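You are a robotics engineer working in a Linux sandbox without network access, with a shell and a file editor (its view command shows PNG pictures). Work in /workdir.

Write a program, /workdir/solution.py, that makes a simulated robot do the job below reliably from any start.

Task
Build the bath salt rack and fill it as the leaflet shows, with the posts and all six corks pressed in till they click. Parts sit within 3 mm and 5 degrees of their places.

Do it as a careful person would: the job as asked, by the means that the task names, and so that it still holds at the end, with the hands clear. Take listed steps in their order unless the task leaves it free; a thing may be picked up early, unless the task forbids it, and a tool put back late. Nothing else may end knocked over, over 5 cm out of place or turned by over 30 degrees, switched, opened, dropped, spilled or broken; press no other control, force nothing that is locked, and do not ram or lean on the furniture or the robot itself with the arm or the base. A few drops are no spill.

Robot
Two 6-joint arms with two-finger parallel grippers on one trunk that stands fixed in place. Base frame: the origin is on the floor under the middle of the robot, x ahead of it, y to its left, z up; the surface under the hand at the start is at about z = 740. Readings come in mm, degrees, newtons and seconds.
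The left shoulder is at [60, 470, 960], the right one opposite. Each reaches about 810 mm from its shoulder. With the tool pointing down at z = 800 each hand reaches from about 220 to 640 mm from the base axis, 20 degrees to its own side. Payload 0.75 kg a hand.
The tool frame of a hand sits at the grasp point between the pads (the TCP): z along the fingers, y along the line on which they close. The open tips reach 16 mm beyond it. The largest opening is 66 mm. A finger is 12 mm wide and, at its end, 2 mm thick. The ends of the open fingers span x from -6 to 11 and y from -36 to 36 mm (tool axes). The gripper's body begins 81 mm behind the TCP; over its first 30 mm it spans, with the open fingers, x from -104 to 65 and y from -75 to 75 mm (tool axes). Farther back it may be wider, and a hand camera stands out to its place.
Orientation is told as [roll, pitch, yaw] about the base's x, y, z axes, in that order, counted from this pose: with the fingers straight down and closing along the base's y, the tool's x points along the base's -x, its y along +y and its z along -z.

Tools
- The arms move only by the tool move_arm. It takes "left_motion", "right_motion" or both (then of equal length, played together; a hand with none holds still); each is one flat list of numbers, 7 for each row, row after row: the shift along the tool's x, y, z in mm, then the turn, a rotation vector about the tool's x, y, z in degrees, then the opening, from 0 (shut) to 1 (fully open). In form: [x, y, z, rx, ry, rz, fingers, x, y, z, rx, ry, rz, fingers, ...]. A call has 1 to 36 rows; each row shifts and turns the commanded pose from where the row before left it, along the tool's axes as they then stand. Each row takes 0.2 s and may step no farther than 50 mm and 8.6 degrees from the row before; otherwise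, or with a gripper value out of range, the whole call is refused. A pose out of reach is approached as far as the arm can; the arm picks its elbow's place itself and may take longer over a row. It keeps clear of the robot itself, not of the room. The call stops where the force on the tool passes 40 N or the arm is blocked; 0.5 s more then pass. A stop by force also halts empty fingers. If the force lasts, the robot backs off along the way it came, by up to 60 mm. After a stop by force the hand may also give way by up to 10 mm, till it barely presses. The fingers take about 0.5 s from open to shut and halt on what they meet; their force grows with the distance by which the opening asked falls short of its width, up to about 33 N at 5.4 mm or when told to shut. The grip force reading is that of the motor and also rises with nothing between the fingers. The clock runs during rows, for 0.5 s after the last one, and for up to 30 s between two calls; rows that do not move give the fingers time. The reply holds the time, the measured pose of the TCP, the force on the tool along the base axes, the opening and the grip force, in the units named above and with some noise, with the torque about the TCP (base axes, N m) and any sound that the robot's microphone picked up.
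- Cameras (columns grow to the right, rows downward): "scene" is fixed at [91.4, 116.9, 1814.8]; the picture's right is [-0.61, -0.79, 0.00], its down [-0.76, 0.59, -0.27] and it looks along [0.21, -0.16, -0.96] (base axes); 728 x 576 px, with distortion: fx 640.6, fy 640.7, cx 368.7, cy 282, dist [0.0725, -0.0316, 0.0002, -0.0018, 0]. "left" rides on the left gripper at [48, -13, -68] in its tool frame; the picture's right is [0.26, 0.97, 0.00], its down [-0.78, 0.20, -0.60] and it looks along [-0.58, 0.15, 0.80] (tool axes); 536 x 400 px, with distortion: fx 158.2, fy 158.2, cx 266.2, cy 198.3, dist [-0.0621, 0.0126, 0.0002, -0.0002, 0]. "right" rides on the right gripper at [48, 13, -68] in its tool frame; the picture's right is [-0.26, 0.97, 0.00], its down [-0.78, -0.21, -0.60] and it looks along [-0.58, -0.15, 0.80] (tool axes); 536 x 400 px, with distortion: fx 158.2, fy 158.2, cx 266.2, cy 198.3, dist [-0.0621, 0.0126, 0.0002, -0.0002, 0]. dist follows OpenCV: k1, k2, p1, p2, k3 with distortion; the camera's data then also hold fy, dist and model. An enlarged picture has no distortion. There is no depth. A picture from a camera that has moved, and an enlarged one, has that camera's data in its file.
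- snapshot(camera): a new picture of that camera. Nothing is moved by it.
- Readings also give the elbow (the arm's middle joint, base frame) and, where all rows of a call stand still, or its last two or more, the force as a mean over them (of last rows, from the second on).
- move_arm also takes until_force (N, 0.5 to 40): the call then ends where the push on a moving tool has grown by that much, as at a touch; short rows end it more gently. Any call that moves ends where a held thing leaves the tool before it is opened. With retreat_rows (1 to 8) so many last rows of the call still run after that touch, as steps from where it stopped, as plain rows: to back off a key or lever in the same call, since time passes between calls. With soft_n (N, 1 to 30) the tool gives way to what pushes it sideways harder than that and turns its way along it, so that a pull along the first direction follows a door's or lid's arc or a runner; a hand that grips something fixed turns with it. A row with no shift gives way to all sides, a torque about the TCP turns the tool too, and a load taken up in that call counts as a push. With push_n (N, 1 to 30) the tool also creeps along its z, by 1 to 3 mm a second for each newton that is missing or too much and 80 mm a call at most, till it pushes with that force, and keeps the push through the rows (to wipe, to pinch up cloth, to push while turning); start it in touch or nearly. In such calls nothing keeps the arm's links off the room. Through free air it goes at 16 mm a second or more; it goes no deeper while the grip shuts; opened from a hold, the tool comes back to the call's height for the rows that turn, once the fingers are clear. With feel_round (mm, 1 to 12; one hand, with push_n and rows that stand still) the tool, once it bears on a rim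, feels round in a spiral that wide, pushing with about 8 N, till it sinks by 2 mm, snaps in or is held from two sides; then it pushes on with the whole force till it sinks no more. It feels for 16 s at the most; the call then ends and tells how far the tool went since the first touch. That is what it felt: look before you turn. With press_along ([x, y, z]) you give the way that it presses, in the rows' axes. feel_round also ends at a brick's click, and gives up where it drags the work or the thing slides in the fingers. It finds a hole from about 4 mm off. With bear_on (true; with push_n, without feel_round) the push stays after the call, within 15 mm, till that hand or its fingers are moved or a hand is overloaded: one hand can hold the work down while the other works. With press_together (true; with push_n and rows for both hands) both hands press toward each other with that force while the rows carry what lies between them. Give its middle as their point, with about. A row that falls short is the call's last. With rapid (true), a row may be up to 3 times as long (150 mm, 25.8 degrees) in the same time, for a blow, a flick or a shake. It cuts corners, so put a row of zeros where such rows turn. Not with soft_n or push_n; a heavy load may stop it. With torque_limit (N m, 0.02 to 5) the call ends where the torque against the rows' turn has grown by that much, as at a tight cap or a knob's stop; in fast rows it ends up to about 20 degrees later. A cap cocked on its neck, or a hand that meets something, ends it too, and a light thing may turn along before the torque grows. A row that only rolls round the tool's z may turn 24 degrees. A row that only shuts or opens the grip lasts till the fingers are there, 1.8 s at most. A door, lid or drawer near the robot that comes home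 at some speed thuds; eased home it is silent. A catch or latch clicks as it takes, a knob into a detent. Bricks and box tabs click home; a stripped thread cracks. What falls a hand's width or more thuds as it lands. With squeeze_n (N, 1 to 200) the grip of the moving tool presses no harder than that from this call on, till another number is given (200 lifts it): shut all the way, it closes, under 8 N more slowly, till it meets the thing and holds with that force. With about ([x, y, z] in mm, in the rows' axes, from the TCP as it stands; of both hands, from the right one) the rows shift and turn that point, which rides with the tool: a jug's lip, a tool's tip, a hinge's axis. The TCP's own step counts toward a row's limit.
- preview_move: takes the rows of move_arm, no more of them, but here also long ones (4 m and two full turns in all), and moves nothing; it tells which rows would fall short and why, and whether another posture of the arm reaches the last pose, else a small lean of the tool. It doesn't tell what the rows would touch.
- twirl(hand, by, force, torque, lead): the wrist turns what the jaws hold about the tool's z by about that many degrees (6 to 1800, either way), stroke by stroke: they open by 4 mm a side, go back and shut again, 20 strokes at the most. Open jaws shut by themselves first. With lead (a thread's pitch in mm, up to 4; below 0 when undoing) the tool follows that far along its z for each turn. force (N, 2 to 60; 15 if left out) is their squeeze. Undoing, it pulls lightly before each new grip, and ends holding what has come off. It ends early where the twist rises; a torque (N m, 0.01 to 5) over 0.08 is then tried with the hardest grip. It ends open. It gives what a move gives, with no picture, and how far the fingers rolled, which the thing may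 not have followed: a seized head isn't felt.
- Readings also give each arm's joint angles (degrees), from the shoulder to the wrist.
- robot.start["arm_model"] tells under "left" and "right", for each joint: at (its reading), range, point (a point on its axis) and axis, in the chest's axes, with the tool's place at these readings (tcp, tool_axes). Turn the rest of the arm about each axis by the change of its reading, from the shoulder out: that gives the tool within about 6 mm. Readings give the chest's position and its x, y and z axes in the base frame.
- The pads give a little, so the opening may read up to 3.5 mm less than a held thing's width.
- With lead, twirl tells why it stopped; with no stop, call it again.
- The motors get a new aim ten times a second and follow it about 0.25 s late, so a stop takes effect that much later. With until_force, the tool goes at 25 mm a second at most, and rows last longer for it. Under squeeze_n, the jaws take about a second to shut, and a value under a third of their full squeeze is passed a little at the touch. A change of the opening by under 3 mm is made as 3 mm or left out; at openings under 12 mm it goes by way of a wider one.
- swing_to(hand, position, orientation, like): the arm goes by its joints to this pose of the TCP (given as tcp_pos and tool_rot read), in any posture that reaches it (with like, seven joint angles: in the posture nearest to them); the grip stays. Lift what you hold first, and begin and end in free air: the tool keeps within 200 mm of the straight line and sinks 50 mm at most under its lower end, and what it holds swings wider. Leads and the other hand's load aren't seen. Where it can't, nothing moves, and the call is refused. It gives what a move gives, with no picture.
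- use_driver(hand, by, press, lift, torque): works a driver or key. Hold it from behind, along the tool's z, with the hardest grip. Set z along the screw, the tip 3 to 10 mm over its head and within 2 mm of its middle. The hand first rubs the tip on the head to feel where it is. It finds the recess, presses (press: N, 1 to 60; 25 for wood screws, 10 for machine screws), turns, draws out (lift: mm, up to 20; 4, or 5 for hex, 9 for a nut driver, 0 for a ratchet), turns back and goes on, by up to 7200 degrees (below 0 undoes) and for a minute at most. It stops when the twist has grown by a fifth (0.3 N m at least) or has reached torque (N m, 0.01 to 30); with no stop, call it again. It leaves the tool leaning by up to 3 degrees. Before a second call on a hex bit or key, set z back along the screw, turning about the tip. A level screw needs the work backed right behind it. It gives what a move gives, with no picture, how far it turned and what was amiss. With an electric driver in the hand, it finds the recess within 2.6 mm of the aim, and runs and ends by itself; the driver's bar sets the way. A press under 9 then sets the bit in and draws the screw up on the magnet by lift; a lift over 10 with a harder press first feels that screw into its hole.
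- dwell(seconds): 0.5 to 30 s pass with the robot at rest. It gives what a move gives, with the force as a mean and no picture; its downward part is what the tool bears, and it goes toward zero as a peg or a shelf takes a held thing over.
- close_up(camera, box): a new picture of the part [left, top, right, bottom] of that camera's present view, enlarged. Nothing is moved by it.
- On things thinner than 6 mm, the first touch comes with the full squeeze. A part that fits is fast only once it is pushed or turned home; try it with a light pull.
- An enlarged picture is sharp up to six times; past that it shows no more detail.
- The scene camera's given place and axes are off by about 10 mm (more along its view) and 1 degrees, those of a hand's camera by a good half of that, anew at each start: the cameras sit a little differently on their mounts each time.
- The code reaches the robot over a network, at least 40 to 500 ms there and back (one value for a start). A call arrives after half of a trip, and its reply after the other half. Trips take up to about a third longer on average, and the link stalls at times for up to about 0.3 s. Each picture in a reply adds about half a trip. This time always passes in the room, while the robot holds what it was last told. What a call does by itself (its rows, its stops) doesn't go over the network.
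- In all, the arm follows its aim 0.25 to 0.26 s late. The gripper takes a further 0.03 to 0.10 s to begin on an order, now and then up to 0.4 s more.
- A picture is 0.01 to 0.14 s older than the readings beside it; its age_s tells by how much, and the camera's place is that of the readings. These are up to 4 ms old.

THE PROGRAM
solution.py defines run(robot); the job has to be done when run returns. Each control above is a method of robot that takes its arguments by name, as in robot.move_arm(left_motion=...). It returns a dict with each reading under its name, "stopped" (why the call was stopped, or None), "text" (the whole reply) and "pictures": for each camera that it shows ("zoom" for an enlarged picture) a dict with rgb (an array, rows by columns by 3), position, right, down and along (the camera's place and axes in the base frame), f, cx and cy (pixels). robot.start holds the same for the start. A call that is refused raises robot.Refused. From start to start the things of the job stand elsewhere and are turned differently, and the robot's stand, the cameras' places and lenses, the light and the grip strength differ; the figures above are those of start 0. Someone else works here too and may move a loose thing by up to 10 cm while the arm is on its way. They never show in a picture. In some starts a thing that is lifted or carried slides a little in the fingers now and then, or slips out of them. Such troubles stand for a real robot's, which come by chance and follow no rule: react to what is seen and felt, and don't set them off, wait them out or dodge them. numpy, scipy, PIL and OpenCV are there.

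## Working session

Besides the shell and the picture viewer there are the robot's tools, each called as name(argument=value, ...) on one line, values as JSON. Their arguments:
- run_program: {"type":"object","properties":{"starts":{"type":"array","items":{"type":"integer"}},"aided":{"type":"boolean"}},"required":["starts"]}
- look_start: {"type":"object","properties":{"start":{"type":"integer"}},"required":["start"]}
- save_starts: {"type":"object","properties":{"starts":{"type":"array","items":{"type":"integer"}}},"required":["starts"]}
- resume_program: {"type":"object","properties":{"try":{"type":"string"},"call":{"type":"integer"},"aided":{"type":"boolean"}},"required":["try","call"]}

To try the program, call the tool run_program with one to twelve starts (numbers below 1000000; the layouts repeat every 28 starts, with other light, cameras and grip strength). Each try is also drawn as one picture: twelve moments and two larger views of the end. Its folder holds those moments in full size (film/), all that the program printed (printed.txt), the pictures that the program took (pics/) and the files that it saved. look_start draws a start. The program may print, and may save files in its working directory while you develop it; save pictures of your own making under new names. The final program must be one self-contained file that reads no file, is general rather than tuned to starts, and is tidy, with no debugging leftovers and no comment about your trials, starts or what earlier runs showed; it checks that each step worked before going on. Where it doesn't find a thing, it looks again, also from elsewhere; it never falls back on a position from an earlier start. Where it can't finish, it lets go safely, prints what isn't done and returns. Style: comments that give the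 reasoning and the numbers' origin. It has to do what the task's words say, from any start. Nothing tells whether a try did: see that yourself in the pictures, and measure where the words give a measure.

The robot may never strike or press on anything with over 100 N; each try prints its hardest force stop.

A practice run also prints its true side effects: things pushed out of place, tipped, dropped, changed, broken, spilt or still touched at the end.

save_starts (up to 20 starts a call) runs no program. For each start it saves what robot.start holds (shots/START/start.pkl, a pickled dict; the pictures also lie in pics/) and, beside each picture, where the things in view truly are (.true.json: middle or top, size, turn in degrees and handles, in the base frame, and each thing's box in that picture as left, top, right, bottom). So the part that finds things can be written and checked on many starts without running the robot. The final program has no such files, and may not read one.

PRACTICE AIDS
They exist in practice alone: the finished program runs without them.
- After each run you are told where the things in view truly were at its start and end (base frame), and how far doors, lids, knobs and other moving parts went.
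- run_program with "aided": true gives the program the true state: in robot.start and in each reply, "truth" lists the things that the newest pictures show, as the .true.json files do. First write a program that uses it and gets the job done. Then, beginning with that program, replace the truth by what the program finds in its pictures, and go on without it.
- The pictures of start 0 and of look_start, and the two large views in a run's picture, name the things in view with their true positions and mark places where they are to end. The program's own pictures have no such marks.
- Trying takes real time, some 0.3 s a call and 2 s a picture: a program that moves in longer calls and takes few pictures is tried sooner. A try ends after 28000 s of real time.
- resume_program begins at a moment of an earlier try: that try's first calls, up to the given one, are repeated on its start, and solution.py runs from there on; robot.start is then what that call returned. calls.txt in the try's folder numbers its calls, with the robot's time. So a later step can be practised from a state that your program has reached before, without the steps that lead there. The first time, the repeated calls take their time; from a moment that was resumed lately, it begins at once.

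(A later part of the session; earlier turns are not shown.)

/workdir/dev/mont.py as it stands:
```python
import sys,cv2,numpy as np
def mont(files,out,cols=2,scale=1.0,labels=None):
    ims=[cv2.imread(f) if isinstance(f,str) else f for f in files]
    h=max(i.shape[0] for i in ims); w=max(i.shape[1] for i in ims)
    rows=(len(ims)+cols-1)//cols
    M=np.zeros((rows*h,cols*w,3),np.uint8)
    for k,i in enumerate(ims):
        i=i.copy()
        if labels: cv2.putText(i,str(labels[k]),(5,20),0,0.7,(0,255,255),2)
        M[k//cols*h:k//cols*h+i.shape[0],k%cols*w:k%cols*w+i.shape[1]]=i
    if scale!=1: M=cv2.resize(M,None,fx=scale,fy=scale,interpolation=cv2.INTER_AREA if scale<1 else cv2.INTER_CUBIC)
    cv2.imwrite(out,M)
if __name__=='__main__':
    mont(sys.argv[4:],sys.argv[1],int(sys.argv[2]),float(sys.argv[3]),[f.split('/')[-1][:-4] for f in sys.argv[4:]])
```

run_program(starts=[192,193,194,195,204,221,198,199,201,206,209,213])

```text
start 192: the program ran to its end; ended at 1038 s after 516 calls; force stops 0; side effects: none; picture: runs/043_start192/film.png
truly, at the start (base frame, mm): salt rack foot middle [540.0, -60.0, 750.0], turned -90.0 degrees; rack rail middle [587.0, -355.0, 764.0], turned -90.0 degrees; salt tube middle [565.0, 218.0, 802.0], turned -90.0 degrees; salt tube middle [475.0, 138.0, 802.0], turned -90.0 degrees; salt tube middle [475.0, 298.0, 802.0], turned -90.0 degrees; salt tube middle [565.0, 138.0, 802.0], turned -90.0 degrees; salt tube middle [475.0, 218.0, 802.0], turned -90.0 degrees; salt tube middle [565.0, 298.0, 802.0], turned -90.0 degrees; rack post middle [450.0, -445.0, 792.0], turned -90.0 degrees; rack post middle [510.0, -445.0, 792.0], turned -90.0 degrees; tube cork middle [480.0, -253.0, 762.0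], turned -120.0 degrees; tube cork middle [406.0, -315.0, 752.0], turned 88.0 degrees; tube cork middle [450.0, -375.0, 762.0], turned -90.0 degrees; tube cork middle [409.0, -197.0, 752.0], turned 146.0 degrees; tube cork middle [510.0, -315.0, 762.0], turned -90.0 degrees; tube cork middle [510.0, -375.0, 762.0], turned -90.0 degrees
truly, at the end (base frame, mm): salt rack foot middle [417.0, -61.0, 750.0], turned -90.0 degrees; rack rail middle [417.0, -61.0, 820.0], turned -90.0 degrees; salt tube middle [418.0, 29.0, 807.0], turned 169.0 degrees; salt tube middle [417.0, -6.0, 807.0], turned -138.0 degrees; salt tube middle [417.0, -42.0, 807.0], turned -165.0 degrees; salt tube middle [418.0, -78.0, 807.0], turned -165.0 degrees; salt tube middle [418.0, -114.0, 807.0], turned -165.0 degrees; salt tube middle [418.0, -150.0, 808.0], turned 165.0 degrees; rack post middle [417.0, 59.0, 791.0], turned 26.0 degrees; rack post middle [417.0, -181.0, 791.0], turned -74.0 degrees; tube cork middle [418.0, 29.0, 864.0], turned -52.0 degrees; tube cork middle [417.0, -42.0, 864.0], turned 41.0 degrees; tube cork middle [418.0, -78.0, 864.0], turned 15.0 degrees; tube cork middle [418.0, -150.0, 864.0], turned -4.0 degrees; tube cork middle [417.0, -7.0, 864.0], turned -64.0 degrees; tube cork middle [418.0, -114.0, 864.0], turned -19.0 degrees
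The rack is built and filled.

start 193: the program ran to its end; ended at 1195 s after 539 calls; force stops 0; side effects: none; picture: runs/043_start193/film.png
truly, at the start (base frame, mm): salt rack foot middle [544.0, -52.0, 750.0], turned -100.0 degrees; rack rail middle [587.0, -355.0, 764.0], turned -90.0 degrees; salt tube middle [553.0, 237.0, 802.0], turned -88.0 degrees; salt tube middle [467.0, 153.0, 802.0], turned -88.0 degrees; salt tube middle [460.0, 313.0, 802.0], turned -88.0 degrees; salt tube middle [557.0, 157.0, 802.0], turned -88.0 degrees; salt tube middle [463.0, 233.0, 802.0], turned -88.0 degrees; salt tube middle [550.0, 316.0, 802.0], turned -88.0 degrees; rack post middle [450.0, -445.0, 792.0], turned -90.0 degrees; rack post middle [510.0, -445.0, 792.0], turned -90.0 degrees; tube cork middle [450.0, -255.0, 762.0], turned -90.0 degrees; tube cork middle [410.0, -406.0, 752.0], turned 135.0 degrees; tube cork middle [510.0, -254.0, 762.0], turned -11.0 degrees; tube cork middle [423.0, -199.0, 752.0], turned -34.0 degrees; tube cork middle [404.0, -320.0, 752.0], turned -110.0 degrees; tube cork middle [510.0, -375.0, 762.0], turned -90.0 degrees
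truly, at the end (base frame, mm): salt rack foot middle [422.0, -51.0, 750.0], turned -90.0 degrees; rack rail middle [422.0, -51.0, 820.0], turned -90.0 degrees; salt tube middle [422.0, 39.0, 807.0], turned 170.0 degrees; salt tube middle [422.0, 3.0, 807.0], turned -147.0 degrees; salt tube middle [423.0, -32.0, 807.0], turned -165.0 degrees; salt tube middle [422.0, -69.0, 807.0], turned 175.0 degrees; salt tube middle [423.0, -104.0, 807.0], turned -55.0 degrees; salt tube middle [423.0, -141.0, 807.0], turned -67.0 degrees; rack post middle [422.0, 69.0, 791.0], turned -82.0 degrees; rack post middle [423.0, -171.0, 791.0], turned -74.0 degrees; tube cork middle [423.0, -104.0, 864.0], turned 80.0 degrees; tube cork middle [422.0, 3.0, 864.0], turned 40.0 degrees; tube cork middle [423.0, -141.0, 864.0], turned -42.0 degrees; tube cork middle [423.0, -32.0, 864.0], turned 164.0 degrees; tube cork middle [422.0, -69.0, 864.0], turned -125.0 degrees; cork and rail board middle [518.0, -355.0, 751.0], turned -90.0 degrees
The rack is built and filled.

start 194: the program ran to its end; ended at 1195 s after 518 calls; force stops 0; side effects: none; picture: runs/043_start194/film.png
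truly, at the start (base frame, mm): salt rack foot middle [355.0, 49.0, 750.0], turned 127.0 degrees; rack rail middle [437.0, -255.0, 764.0], turned -90.0 degrees; salt tube middle [410.0, 349.0, 802.0], turned -92.0 degrees; salt tube middle [317.0, 271.0, 802.0], turned -92.0 degrees; salt tube middle [322.0, 431.0, 802.0], turned -92.0 degrees; salt tube middle [407.0, 269.0, 802.0], turned -92.0 degrees; salt tube middle [320.0, 351.0, 802.0], turned -92.0 degrees; salt tube middle [412.0, 428.0, 802.0], turned -92.0 degrees; rack post middle [300.0, -345.0, 792.0], turned -90.0 degrees; rack post middle [360.0, -345.0, 792.0], turned -90.0 degrees; tube cork middle [278.0, -113.0, 752.0], turned -167.0 degrees; tube cork middle [300.0, -215.0, 762.0], turned -90.0 degrees; tube cork middle [259.0, -334.0, 752.0], turned 176.0 degrees; tube cork middle [257.0, -164.0, 752.0], turned 106.0 degrees; tube cork middle [389.0, -193.0, 761.0], turned 82.0 degrees; tube cork middle [360.0, -275.0, 762.0], turned -90.0 degrees
truly, at the end (base frame, mm): salt rack foot middle [278.0, 25.0, 750.0], turned 89.0 degrees; rack rail middle [278.0, 25.0, 820.0], turned -91.0 degrees; salt tube middle [277.0, -64.0, 808.0], turned 126.0 degrees; salt tube middle [277.0, -28.0, 807.0], turned 136.0 degrees; salt tube middle [278.0, 8.0, 807.0], turned 107.0 degrees; salt tube middle [278.0, 43.0, 807.0], turned 142.0 degrees; salt tube middle [279.0, 80.0, 807.0], turned 103.0 degrees; salt tube middle [279.0, 116.0, 807.0], turned 105.0 degrees; rack post middle [279.0, 145.0, 791.0], turned -125.0 degrees; rack post middle [276.0, -95.0, 791.0], turned -169.0 degrees; tube cork middle [277.0, -65.0, 864.0], turned 47.0 degrees; tube cork middle [278.0, 43.0, 864.0], turned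 -157.0 degrees; tube cork middle [277.0, -28.0, 864.0], turned 139.0 degrees; tube cork middle [279.0, 116.0, 864.0], turned 15.0 degrees; tube cork middle [279.0, 80.0, 864.0], turned -172.0 degrees; tube cork middle [278.0, 8.0, 864.0], turned -156.0 degrees
The rack is built and filled.

start 195: the program ran to its end; ended at 1212 s after 595 calls; force stops 0; side effects: none; picture: runs/043_start195/film.png
truly, at the start (base frame, mm): salt rack foot middle [475.0, -22.0, 750.0], turned -86.0 degrees; rack rail middle [537.0, -305.0, 764.0], turned -90.0 degrees; salt tube middle [501.0, 270.0, 802.0], turned -93.0 degrees; salt tube middle [407.0, 195.0, 802.0], turned -93.0 degrees; salt tube middle [416.0, 355.0, 802.0], turned -93.0 degrees; salt tube middle [497.0, 190.0, 802.0], turned -93.0 degrees; salt tube middle [411.0, 275.0, 802.0], turned -93.0 degrees; salt tube middle [506.0, 350.0, 802.0], turned -93.0 degrees; rack post middle [400.0, -395.0, 792.0], turned -90.0 degrees; rack post middle [460.0, -395.0, 792.0], turned -90.0 degrees; tube cork middle [342.0, -223.0, 753.0], turned 93.0 degrees; tube cork middle [400.0, -265.0, 762.0], turned -90.0 degrees; tube cork middle [354.0, -279.0, 752.0], turned -48.0 degrees; tube cork middle [383.0, -159.0, 752.0], turned -178.0 degrees; tube cork middle [358.0, -346.0, 752.0], turned -74.0 degrees; tube cork middle [460.0, -325.0, 762.0], turned -90.0 degrees
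truly, at the end (base frame, mm): salt rack foot middle [376.0, -21.0, 750.0], turned -90.0 degrees; rack rail middle [376.0, -22.0, 820.0], turned -90.0 degrees; salt tube middle [377.0, 69.0, 807.0], turned -168.0 degrees; salt tube middle [377.0, 33.0, 807.0], turned -165.0 degrees; salt tube middle [377.0, -4.0, 807.0], turned 151.0 degrees; salt tube middle [376.0, -40.0, 807.0], turned -165.0 degrees; salt tube middle [376.0, -76.0, 807.0], turned -75.0 degrees; salt tube middle [377.0, -112.0, 807.0], turned -95.0 degrees; rack post middle [377.0, 99.0, 791.0], turned 16.0 degrees; rack post middle [376.0, -141.0, 791.0], turned -74.0 degrees; tube cork middle [377.0, -112.0, 864.0], turned 145.0 degrees; tube cork middle [377.0, 69.0, 864.0], turned -136.0 degrees; tube cork middle [377.0, 33.0, 864.0], turned 71.0 degrees; tube cork middle [376.0, -76.0, 864.0], turned -95.0 degrees; tube cork middle [376.0, -40.0, 864.0], turned -175.0 degrees; tube cork middle [377.0, -4.0, 864.0], turned 14.0 degrees
The rack is built and filled.

start 204: the program ran to its end; ended at 1153 s after 536 calls; force stops 0; side effects: none; picture: runs/043_start204/film.png
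truly, at the start (base frame, mm): salt rack foot middle [549.0, -40.0, 750.0], turned -88.0 degrees; rack rail middle [587.0, -355.0, 764.0], turned -90.0 degrees; salt tube middle [558.0, 246.0, 802.0], turned -89.0 degrees; salt tube middle [470.0, 164.0, 802.0], turned -89.0 degrees; salt tube middle [466.0, 324.0, 802.0], turned -89.0 degrees; salt tube middle [560.0, 166.0, 802.0], turned -89.0 degrees; salt tube middle [468.0, 244.0, 802.0], turned -89.0 degrees; salt tube middle [556.0, 326.0, 802.0], turned -89.0 degrees; rack post middle [450.0, -445.0, 792.0], turned -90.0 degrees; rack post middle [510.0, -445.0, 792.0], turned -90.0 degrees; tube cork middle [409.0, -284.0, 752.0], turned -55.0 degrees; tube cork middle [407.0, -438.0, 752.0], turned -107.0 degrees; tube cork middle [414.0, -191.0, 752.0], turned -112.0 degrees; tube cork middle [510.0, -255.0, 762.0], turned -90.0 degrees; tube cork middle [636.0, -330.0, 752.0], turned 175.0 degrees; tube cork middle [554.0, -405.0, 760.0], turned 90.0 degrees
truly, at the end (base frame, mm): salt rack foot middle [428.0, -38.0, 750.0], turned -91.0 degrees; rack rail middle [428.0, -39.0, 820.0], turned -91.0 degrees; salt tube middle [429.0, 52.0, 807.0], turned -169.0 degrees; salt tube middle [428.0, 16.0, 807.0], turned -167.0 degrees; salt tube middle [428.0, -20.0, 807.0], turned -156.0 degrees; salt tube middle [428.0, -56.0, 807.0], turned -172.0 degrees; salt tube middle [427.0, -92.0, 808.0], turned -63.0 degrees; salt tube middle [427.0, -128.0, 807.0], turned -15.0 degrees; rack post middle [430.0, 82.0, 791.0], turned -95.0 degrees; rack post middle [426.0, -158.0, 791.0], turned -90.0 degrees; tube cork middle [428.0, 16.0, 864.0], turned -169.0 degrees; tube cork middle [428.0, -56.0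, 864.0], turned 140.0 degrees; tube cork middle [427.0, -92.0, 864.0], turned 4.0 degrees; tube cork middle [429.0, 52.0, 864.0], turned -140.0 degrees; tube cork middle [428.0, -20.0, 864.0], turned -38.0 degrees; tube cork middle [427.0, -128.0, 864.0], turned -63.0 degrees
The rack is built and filled.

start 221: the program ran to its end; ended at 1189 s after 592 calls; force stops 0; side effects: none; picture: runs/043_start221/film.png
truly, at the start (base frame, mm): salt rack foot middle [544.0, -52.0, 750.0], turned -100.0 degrees; rack rail middle [587.0, -355.0, 764.0], turned -90.0 degrees; salt tube middle [553.0, 237.0, 802.0], turned -87.0 degrees; salt tube middle [467.0, 153.0, 802.0], turned -87.0 degrees; salt tube middle [460.0, 313.0, 802.0], turned -87.0 degrees; salt tube middle [557.0, 157.0, 802.0], turned -87.0 degrees; salt tube middle [463.0, 233.0, 802.0], turned -87.0 degrees; salt tube middle [550.0, 317.0, 802.0], turned -87.0 degrees; rack post middle [450.0, -445.0, 792.0], turned -90.0 degrees; rack post middle [510.0, -445.0, 792.0], turned -90.0 degrees; tube cork middle [450.0, -255.0, 762.0], turned -90.0 degrees; tube cork middle [410.0, -406.0, 752.0], turned 135.0 degrees; tube cork middle [510.0, -254.0, 762.0], turned -11.0 degrees; tube cork middle [423.0, -199.0, 752.0], turned -34.0 degrees; tube cork middle [404.0, -320.0, 752.0], turned -110.0 degrees; tube cork middle [510.0, -375.0, 762.0], turned -90.0 degrees
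truly, at the end (base frame, mm): salt rack foot middle [419.0, -46.0, 750.0], turned -89.0 degrees; rack rail middle [419.0, -46.0, 820.0], turned -89.0 degrees; salt tube middle [418.0, 44.0, 807.0], turned -164.0 degrees; salt tube middle [418.0, 8.0, 807.0], turned -166.0 degrees; salt tube middle [419.0, -28.0, 807.0], turned 180.0 degrees; salt tube middle [420.0, -63.0, 807.0], turned -162.0 degrees; salt tube middle [421.0, -99.0, 807.0], turned -62.0 degrees; salt tube middle [421.0, -135.0, 807.0], turned -53.0 degrees; rack post middle [417.0, 74.0, 791.0], turned -92.0 degrees; rack post middle [422.0, -166.0, 791.0], turned -73.0 degrees; tube cork middle [418.0, 44.0, 864.0], turned -162.0 degrees; tube cork middle [421.0, -99.0, 864.0], turned 21.0 degrees; tube cork middle [418.0, 8.0, 864.0], turned 40.0 degrees; tube cork middle [421.0, -135.0, 864.0], turned -26.0 degrees; tube cork middle [419.0, -28.0, 864.0], turned -178.0 degrees; tube cork middle [420.0, -63.0, 864.0], turned -126.0 degrees
The rack is built and filled.

start 198: the program ran to its end; ended at 469 s after 220 calls; force stops 0; side effects: none; picture: runs/043_start198/film.png
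truly, at the start (base frame, mm): salt rack foot middle [366.0, -118.0, 750.0], turned -91.0 degrees; rack rail middle [437.0, -405.0, 764.0], turned -90.0 degrees; salt tube middle [399.0, 169.0, 802.0], turned -92.0 degrees; salt tube middle [306.0, 93.0, 802.0], turned -92.0 degrees; salt tube middle [312.0, 253.0, 802.0], turned -92.0 degrees; salt tube middle [396.0, 89.0, 802.0], turned -92.0 degrees; salt tube middle [309.0, 173.0, 802.0], turned -92.0 degrees; salt tube middle [402.0, 249.0, 802.0], turned -92.0 degrees; rack post middle [300.0, -495.0, 792.0], turned -90.0 degrees; rack post middle [360.0, -495.0, 792.0], turned -90.0 degrees; tube cork middle [290.0, -255.0, 752.0], turned 39.0 degrees; tube cork middle [257.0, -342.0, 752.0], turned 125.0 degrees; tube cork middle [300.0, -425.0, 762.0], turned -90.0 degrees; tube cork middle [360.0, -305.0, 762.0], turned -90.0 degrees; tube cork middle [404.0, -355.0, 760.0], turned -92.0 degrees; tube cork middle [259.0, -471.0, 752.0], turned -40.0 degrees
truly, at the end (base frame, mm): salt rack foot middle [276.0, -106.0, 750.0], turned -90.0 degrees; rack rail middle [276.0, -106.0, 820.0], turned -90.0 degrees; salt tube middle [399.0, 169.0, 802.0], turned -92.0 degrees; salt tube middle [306.0, 93.0, 802.0], turned -92.0 degrees; salt tube middle [312.0, 252.0, 802.0], turned -93.0 degrees; salt tube middle [396.0, 89.0, 802.0], turned -92.0 degrees; salt tube middle [309.0, 173.0, 802.0], turned -92.0 degrees; salt tube middle [402.0, 249.0, 802.0], turned -92.0 degrees; rack post middle [276.0, 14.0, 791.0], turned -16.0 degrees; rack post middle [276.0, -226.0, 791.0], turned -36.0 degrees; tube cork middle [301.0, -602.0, 752.0], turned -71.0 degrees; tube cork middle [257.0, -342.0, 752.0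], turned 125.0 degrees; tube cork middle [300.0, -425.0, 762.0], turned -90.0 degrees; tube cork middle [360.0, -305.0, 762.0], turned -90.0 degrees; tube cork middle [403.0, -361.0, 760.0], turned -90.0 degrees; tube cork middle [259.0, -471.0, 752.0], turned -40.0 degrees
truly, parts that move: kitchen scale tare button slides from 0 (shut) to 2 (open) mm: -0 at the start, -0 to -0 on the way, -0 at the end
Stopped: the yellow tube is not seen in the fingers.
Not done: red tube, cork of the red tube, orange tube, cork of the orange tube, yellow tube, cork of the yellow tube, green tube, cork of the green tube, blue tube, cork of the blue tube, purple tube, cork of the purple tube.

start 199: the program ran to its end; ended at 1065 s after 532 calls; force stops 0; side effects: none; picture: runs/043_start199/film.png
truly, at the start (base frame, mm): salt rack foot middle [376.0, -10.0, 750.0], turned 89.0 degrees; rack rail middle [437.0, -305.0, 764.0], turned -90.0 degrees; salt tube middle [408.0, 277.0, 802.0], turned -87.0 degrees; salt tube middle [322.0, 192.0, 802.0], turned -87.0 degrees; salt tube middle [314.0, 352.0, 802.0], turned -87.0 degrees; salt tube middle [412.0, 197.0, 802.0], turned -87.0 degrees; salt tube middle [318.0, 272.0, 802.0], turned -87.0 degrees; salt tube middle [404.0, 357.0, 802.0], turned -87.0 degrees; rack post middle [300.0, -395.0, 792.0], turned -90.0 degrees; rack post middle [360.0, -395.0, 792.0], turned -90.0 degrees; tube cork middle [300.0, -205.0, 762.0], turned -90.0 degrees; tube cork middle [242.0, -327.0, 753.0], turned 88.0 degrees; tube cork middle [280.0, -145.0, 752.0], turned 37.0 degrees; tube cork middle [389.0, -253.0, 761.0], turned 1.0 degrees; tube cork middle [256.0, -232.0, 752.0], turned 66.0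 degrees; tube cork middle [360.0, -325.0, 762.0], turned -90.0 degrees
truly, at the end (base frame, mm): salt rack foot middle [282.0, -16.0, 750.0], turned 89.0 degrees; rack rail middle [281.0, -17.0, 820.0], turned -91.0 degrees; salt tube middle [281.0, -106.0, 807.0], turned -170.0 degrees; salt tube middle [282.0, -71.0, 807.0], turned -137.0 degrees; salt tube middle [281.0, -34.0, 807.0], turned 121.0 degrees; salt tube middle [283.0, 2.0, 807.0], turned 164.0 degrees; salt tube middle [283.0, 38.0, 807.0], turned 151.0 degrees; salt tube middle [283.0, 74.0, 807.0], turned 104.0 degrees; rack post middle [283.0, 104.0, 791.0], turned 21.0 degrees; rack post middle [280.0, -136.0, 791.0], turned 90.0 degrees; tube cork middle [283.0, 74.0, 864.0], turned 160.0 degrees; tube cork middle [281.0, -106.0, 864.0], turned 105.0 degrees; tube cork middle [282.0, -71.0, 864.0], turned -140.0 degrees; tube cork middle [283.0, 2.0, 864.0], turned 127.0 degrees; tube cork middle [283.0, 38.0, 864.0], turned -4.0 degrees; tube cork middle [281.0, -34.0, 864.0], turned 164.0 degrees
The rack is built and filled.

start 201: the program ran to its end; ended at 1090 s after 517 calls; force stops 0; side effects: none; picture: runs/043_start201/film.png
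truly, at the start (base frame, mm): salt rack foot middle [513.0, -114.0, 750.0], turned -85.0 degrees; rack rail middle [537.0, -405.0, 764.0], turned -90.0 degrees; salt tube middle [499.0, 173.0, 802.0], turned -93.0 degrees; salt tube middle [406.0, 97.0, 802.0], turned -93.0 degrees; salt tube middle [413.0, 257.0, 802.0], turned -93.0 degrees; salt tube middle [496.0, 93.0, 802.0], turned -93.0 degrees; salt tube middle [409.0, 177.0, 802.0], turned -93.0 degrees; salt tube middle [503.0, 253.0, 802.0], turned -93.0 degrees; rack post middle [400.0, -495.0, 792.0], turned -90.0 degrees; rack post middle [460.0, -495.0, 792.0], turned -90.0 degrees; tube cork middle [400.0, -305.0, 762.0], turned -90.0 degrees; tube cork middle [393.0, -243.0, 752.0], turned -121.0 degrees; tube cork middle [355.0, -362.0, 752.0], turned -160.0 degrees; tube cork middle [460.0, -305.0, 762.0], turned -90.0 degrees; tube cork middle [460.0, -365.0, 762.0], turned -90.0 degrees; tube cork middle [359.0, -440.0, 752.0], turned -51.0 degrees
truly, at the end (base frame, mm): salt rack foot middle [370.0, -102.0, 750.0], turned -91.0 degrees; rack rail middle [370.0, -102.0, 820.0], turned -91.0 degrees; salt tube middle [371.0, -12.0, 807.0], turned 179.0 degrees; salt tube middle [371.0, -48.0, 807.0], turned -150.0 degrees; salt tube middle [371.0, -83.0, 807.0], turned -75.0 degrees; salt tube middle [369.0, -120.0, 807.0], turned -166.0 degrees; salt tube middle [370.0, -155.0, 807.0], turned -46.0 degrees; salt tube middle [369.0, -191.0, 808.0], turned -44.0 degrees; rack post middle [372.0, 18.0, 791.0], turned -17.0 degrees; rack post middle [369.0, -222.0, 791.0], turned -47.0 degrees; tube cork middle [371.0, -12.0, 864.0], turned 144.0 degrees; tube cork middle [369.0, -191.0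, 864.0], turned -102.0 degrees; tube cork middle [371.0, -83.0, 864.0], turned 135.0 degrees; tube cork middle [371.0, -48.0, 864.0], turned -1.0 degrees; tube cork middle [369.0, -120.0, 864.0], turned -69.0 degrees; tube cork middle [370.0, -155.0, 864.0], turned -136.0 degrees
The rack is built and filled.

start 206: the program ran to its end; ended at 1235 s after 548 calls; force stops 0; side effects: none; picture: runs/043_start206/film.png
truly, at the start (base frame, mm): salt rack foot middle [496.0, -62.0, 750.0], turned -91.0 degrees; rack rail middle [537.0, -355.0, 764.0], turned -90.0 degrees; salt tube middle [491.0, 217.0, 802.0], turned -90.0 degrees; salt tube middle [401.0, 137.0, 802.0], turned -90.0 degrees; salt tube middle [402.0, 297.0, 802.0], turned -90.0 degrees; salt tube middle [491.0, 137.0, 802.0], turned -90.0 degrees; salt tube middle [401.0, 217.0, 802.0], turned -90.0 degrees; salt tube middle [492.0, 297.0, 802.0], turned -90.0 degrees; rack post middle [400.0, -445.0, 792.0], turned -90.0 degrees; rack post middle [460.0, -445.0, 792.0], turned -90.0 degrees; tube cork middle [360.0, -190.0, 753.0], turned 5.0 degrees; tube cork middle [356.0, -355.0, 752.0], turned -165.0 degrees; tube cork middle [429.0, -359.0, 761.0], turned -96.0 degrees; tube cork middle [586.0, -318.0, 752.0], turned 82.0 degrees; tube cork middle [410.0, -208.0, 752.0], turned 76.0 degrees; tube cork middle [489.0, -360.0, 761.0], turned -89.0 degrees
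truly, at the end (base frame, mm): salt rack foot middle [376.0, -63.0, 750.0], turned -91.0 degrees; rack rail middle [376.0, -63.0, 820.0], turned 89.0 degrees; salt tube middle [379.0, 27.0, 807.0], turned -170.0 degrees; salt tube middle [377.0, -9.0, 807.0], turned 175.0 degrees; salt tube middle [377.0, -45.0, 807.0], turned -171.0 degrees; salt tube middle [375.0, -81.0, 807.0], turned -170.0 degrees; salt tube middle [375.0, -116.0, 808.0], turned -65.0 degrees; salt tube middle [374.0, -152.0, 808.0], turned -70.0 degrees; rack post middle [379.0, 57.0, 791.0], turned 28.0 degrees; rack post middle [374.0, -183.0, 791.0], turned -59.0 degrees; tube cork middle [374.0, -153.0, 864.0], turned -153.0 degrees; tube cork middle [377.0, -9.0, 864.0], turned 146.0 degrees; tube cork middle [377.0, -45.0, 864.0], turned 12.0 degrees; tube cork middle [379.0, 26.0, 864.0], turned -167.0 degrees; tube cork middle [375.0, -116.0, 864.0], turned 53.0 degrees; tube cork middle [375.0, -81.0, 864.0], turned -8.0 degrees
The rack is built and filled.

start 209: the program ran to its end; ended at 1142 s after 572 calls; force stops 0; side effects: none; picture: runs/043_start209/film.png
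truly, at the start (base frame, mm): salt rack foot middle [379.0, -47.0, 750.0], turned -71.0 degrees; rack rail middle [437.0, -355.0, 764.0], turned -90.0 degrees; salt tube middle [415.0, 235.0, 802.0], turned -90.0 degrees; salt tube middle [325.0, 155.0, 802.0], turned -90.0 degrees; salt tube middle [325.0, 315.0, 802.0], turned -90.0 degrees; salt tube middle [415.0, 155.0, 802.0], turned -90.0 degrees; salt tube middle [325.0, 235.0, 802.0], turned -90.0 degrees; salt tube middle [415.0, 315.0, 802.0], turned -90.0 degrees; rack post middle [300.0, -445.0, 792.0], turned -90.0 degrees; rack post middle [360.0, -445.0, 792.0], turned -90.0 degrees; tube cork middle [257.0, -348.0, 752.0], turned 175.0 degrees; tube cork middle [260.0, -246.0, 752.0], turned -92.0 degrees; tube cork middle [246.0, -435.0, 753.0], turned 150.0 degrees; tube cork middle [368.0, -175.0, 752.0], turned 44.0 degrees; tube cork middle [360.0, -315.0, 762.0], turned -90.0 degrees; tube cork middle [360.0, -375.0, 762.0], turned -90.0 degrees
truly, at the end (base frame, mm): salt rack foot middle [275.0, -47.0, 750.0], turned -90.0 degrees; rack rail middle [275.0, -47.0, 820.0], turned 90.0 degrees; salt tube middle [274.0, 43.0, 807.0], turned 174.0 degrees; salt tube middle [274.0, 7.0, 807.0], turned 169.0 degrees; salt tube middle [275.0, -29.0, 808.0], turned 153.0 degrees; salt tube middle [276.0, -65.0, 807.0], turned 166.0 degrees; salt tube middle [276.0, -101.0, 807.0], turned 177.0 degrees; salt tube middle [276.0, -136.0, 808.0], turned -75.0 degrees; rack post middle [275.0, 73.0, 791.0], turned -71.0 degrees; rack post middle [275.0, -167.0, 791.0], turned -49.0 degrees; tube cork middle [275.0, -29.0, 864.0], turned 107.0 degrees; tube cork middle [274.0, 43.0, 864.0],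 turned 176.0 degrees; tube cork middle [276.0, -101.0, 864.0], turned -29.0 degrees; tube cork middle [276.0, -136.0, 864.0], turned 88.0 degrees; tube cork middle [274.0, 7.0, 864.0], turned -9.0 degrees; tube cork middle [276.0, -65.0, 864.0], turned -175.0 degrees
The rack is built and filled.

start 213: the program ran to its end; ended at 1130 s after 560 calls; force stops 0; side effects: none; picture: runs/043_start213/film.png
truly, at the start (base frame, mm): salt rack foot middle [483.0, 32.0, 750.0], turned -86.0 degrees; rack rail middle [537.0, -255.0, 764.0], turned -90.0 degrees; salt tube middle [503.0, 317.0, 802.0], turned -90.0 degrees; salt tube middle [413.0, 237.0, 802.0], turned -90.0 degrees; salt tube middle [413.0, 397.0, 802.0], turned -90.0 degrees; salt tube middle [503.0, 237.0, 802.0], turned -90.0 degrees; salt tube middle [413.0, 317.0, 802.0], turned -90.0 degrees; salt tube middle [503.0, 397.0, 802.0], turned -90.0 degrees; rack post middle [400.0, -345.0, 792.0], turned -90.0 degrees; rack post middle [460.0, -345.0, 792.0], turned -90.0 degrees; tube cork middle [360.0, -317.0, 752.0], turned -180.0 degrees; tube cork middle [381.0, -106.0, 752.0], turned 126.0 degrees; tube cork middle [400.0, -275.0, 762.0], turned -90.0 degrees; tube cork middle [356.0, -269.0, 752.0], turned -151.0 degrees; tube cork middle [429.0, -179.0, 761.0], turned 15.0 degrees; tube cork middle [460.0, -275.0, 762.0], turned -90.0 degrees
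truly, at the end (base frame, mm): salt rack foot middle [371.0, 19.0, 750.0], turned -92.0 degrees; rack rail middle [371.0, 19.0, 820.0], turned -92.0 degrees; salt tube middle [373.0, 109.0, 807.0], turned 145.0 degrees; salt tube middle [373.0, 73.0, 807.0], turned 175.0 degrees; salt tube middle [372.0, 37.0, 807.0], turned 142.0 degrees; salt tube middle [370.0, 1.0, 807.0], turned -177.0 degrees; salt tube middle [369.0, -35.0, 807.0], turned 150.0 degrees; salt tube middle [369.0, -70.0, 808.0], turned 163.0 degrees; rack post middle [375.0, 139.0, 791.0], turned 34.0 degrees; rack post middle [367.0, -101.0, 791.0], turned -60.0 degrees; tube cork middle [369.0, -35.0, 864.0], turned 62.0 degrees; tube cork middle [369.0, -70.0, 864.0], turned 101.0 degrees; tube cork middle [370.0, 1.0, 864.0], turned 13.0 degrees; tube cork middle [373.0, 73.0, 864.0], turned -63.0 degrees; tube cork middle [373.0, 109.0, 864.0], turned -125.0 degrees; tube cork middle [372.0, 37.0, 864.0], turned -8.0 degrees
The rack is built and filled.
```

View /workdir/runs/043_start198/film.png

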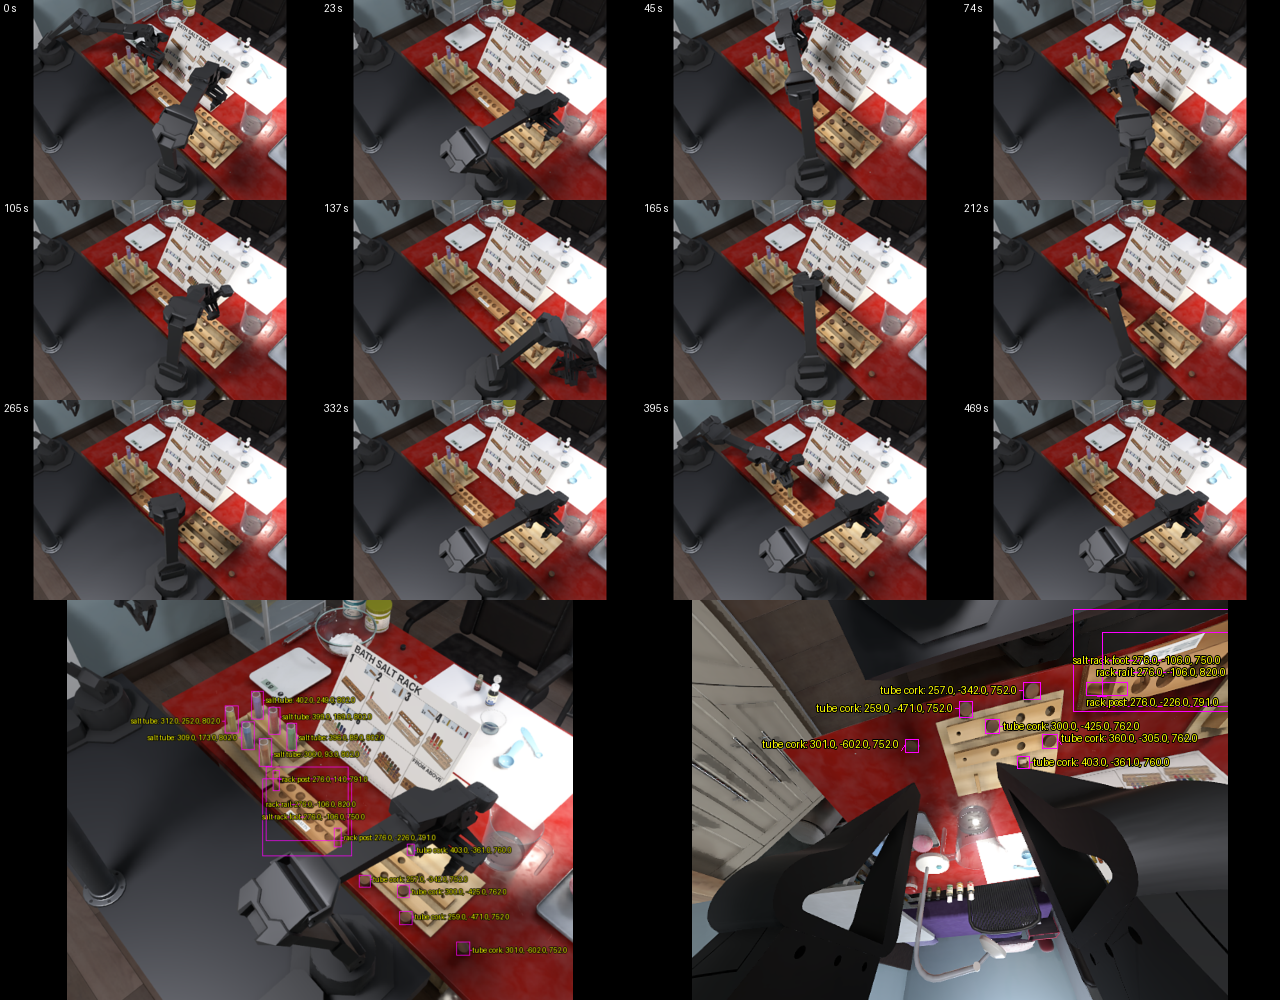

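View /workdir/runs/043_start193/film.png

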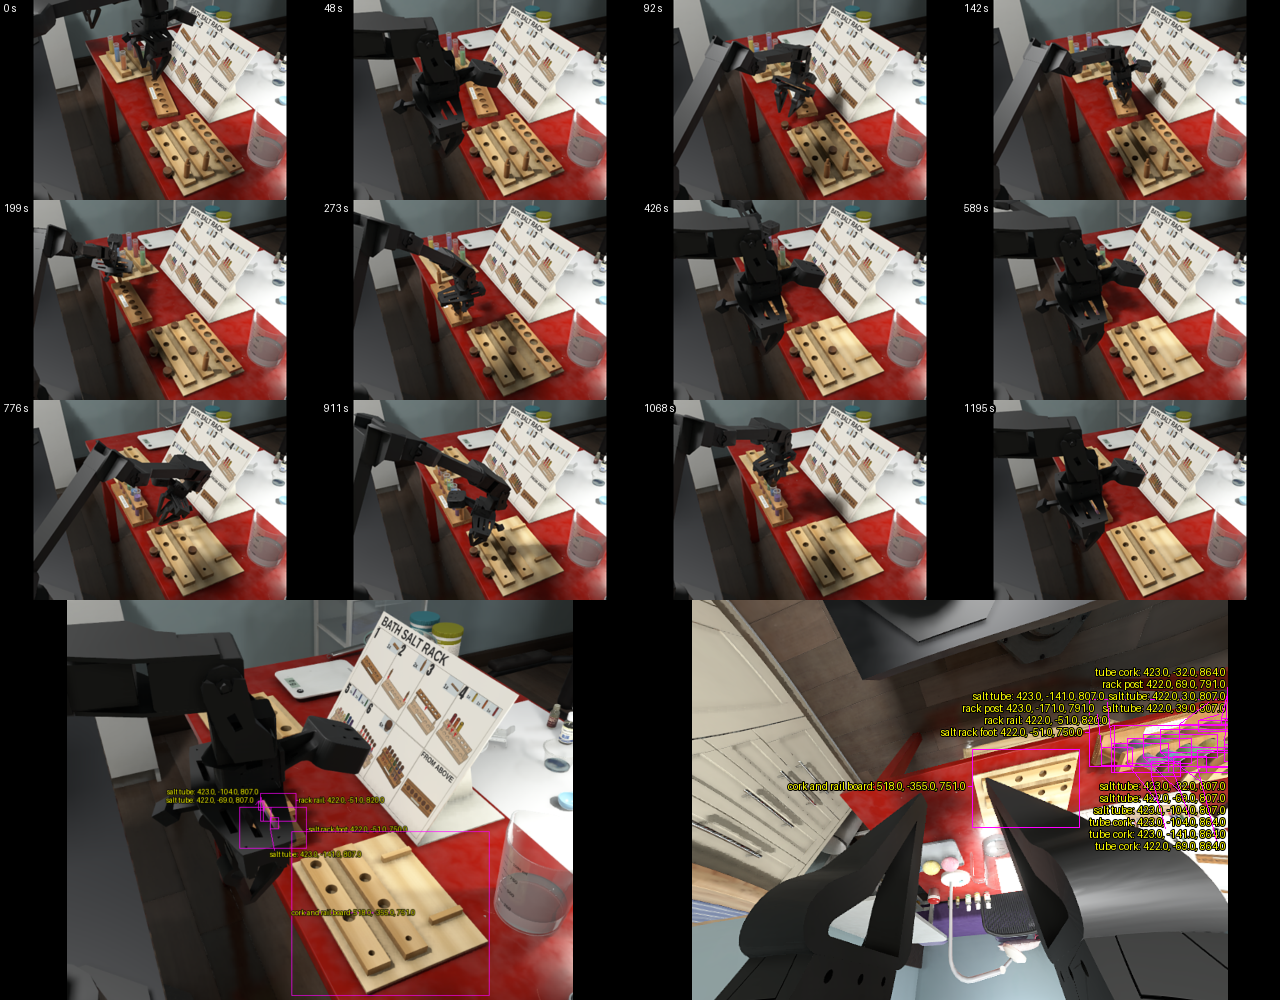

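```bash
cd /workdir; ls runs/043_start198; ls runs/043_start198/pics | tail -30; tail -40 runs/043_start198/calls.txt | cut -c1-200
```

```text
calls.txt
film
film.png
pics
printed.txt
solution.py
221_zoom.json
221_zoom.png
222_left.json
222_left.png
225_zoom.json
225_zoom.png
226_left.json
226_left.png
230_zoom.json
230_zoom.png
231_left.json
231_left.png
234_zoom.json
234_zoom.png
235_left.json
235_left.png
239_zoom.json
239_zoom.png
240_left.json
240_left.png
243_zoom.json
243_zoom.png
244_left.json
244_left.png
247_zoom.json
247_zoom.png
248_left.json
248_left.png
250_zoom.json
250_zoom.png
181 366.6 s close_up
182 366.8 s snapshot
183 373.3 s move_arm
184 377.1 s move_arm
185 377.2 s close_up
186 377.3 s snapshot
187 383.3 s move_arm
188 388.2 s move_arm
189 388.2 s close_up
190 388.4 s snapshot
191 394.7 s move_arm
192 400.7 s move_arm
193 400.8 s close_up
194 401.0 s snapshot
195 406.7 s move_arm
196 411.5 s move_arm
197 411.6 s close_up
198 411.7 s snapshot
199 417.7 s move_arm
200 421.5 s move_arm
201 421.6 s close_up
202 421.7 s snapshot
203 427.5 s move_arm
204 429.7 s move_arm
205 429.8 s close_up
206 429.9 s snapshot
207 440.6 s move_arm
208 440.6 s close_up
209 440.8 s snapshot
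210 447.2 s move_arm
211 447.2 s close_up
212 452.2 s move_arm
213 454.5 s move_arm
214 456.1 s move_arm
215 458.5 s move_arm
216 459.9 s move_arm
217 460.9 s move_arm
218 462.2 s move_arm
219 464.5 s move_arm
220 469.1 s move_arm
```

```bash
cd /workdir && ls runs/043_start193/pics | grep png | tail -6; sed -n 150,182p runs/043_start198/calls.txt | tr '\n' ';'; echo; ls runs/043_start198/pics | grep png | tail -40 | tr '\n' ' '; P=runs/043_start193/pics; python3 dev/mont.py /tmp/m193.png 2 1.0 $(ls $P/*.png | tail -4); P=runs/043_start198/pics;  python3 dev/mont.py /tmp/m198.png 4 0.6 $(ls $P/*zoom.png | tail -12)
```

```text
556_zoom.png
561_zoom.png
565_zoom.png
566_right.png
568_zoom.png
582_zoom.png
150 307.8 s move_arm;151 307.8 s close_up;152 308.0 s snapshot;153 311.1 s move_arm;154 312.5 s move_arm;155 314.8 s move_arm;156 317.2 s move_arm;157 318.8 s move_arm;158 320.8 s move_arm;159 322.1 s move_arm;160 323.1 s move_arm;161 324.3 s move_arm;162 326.5 s move_arm;163 326.6 s close_up;164 326.7 s snapshot;165 332.0 s move_arm;166 336.6 s move_arm;167 336.6 s close_up;168 339.0 s move_arm;169 341.4 s move_arm;170 343.0 s move_arm;171 345.4 s move_arm;172 347.8 s move_arm;173 347.8 s close_up;174 349.4 s move_arm;175 352.4 s move_arm;176 358.4 s move_arm;177 358.4 s close_up;178 358.6 s snapshot;179 364.4 s move_arm;180 366.6 s move_arm;181 366.6 s close_up;182 366.8 s snapshot;
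093_right.png 096_right.png 108_right.png 111_zoom.png 114_zoom.png 119_zoom.png 120_right.png 122_zoom.png 142_zoom.png 147_zoom.png 152_zoom.png 153_right.png 155_zoom.png 174_zoom.png 179_zoom.png 183_zoom.png 184_right.png 196_zoom.png 197_right.png 201_zoom.png 207_zoom.png 212_zoom.png 213_left.png 216_zoom.png 217_left.png 221_zoom.png 222_left.png 225_zoom.png 226_left.png 230_zoom.png 231_left.png 234_zoom.png 235_left.png 239_zoom.png 240_left.png 243_zoom.png 244_left.png 247_zoom.png 248_left.png 250_zoom.png 
```

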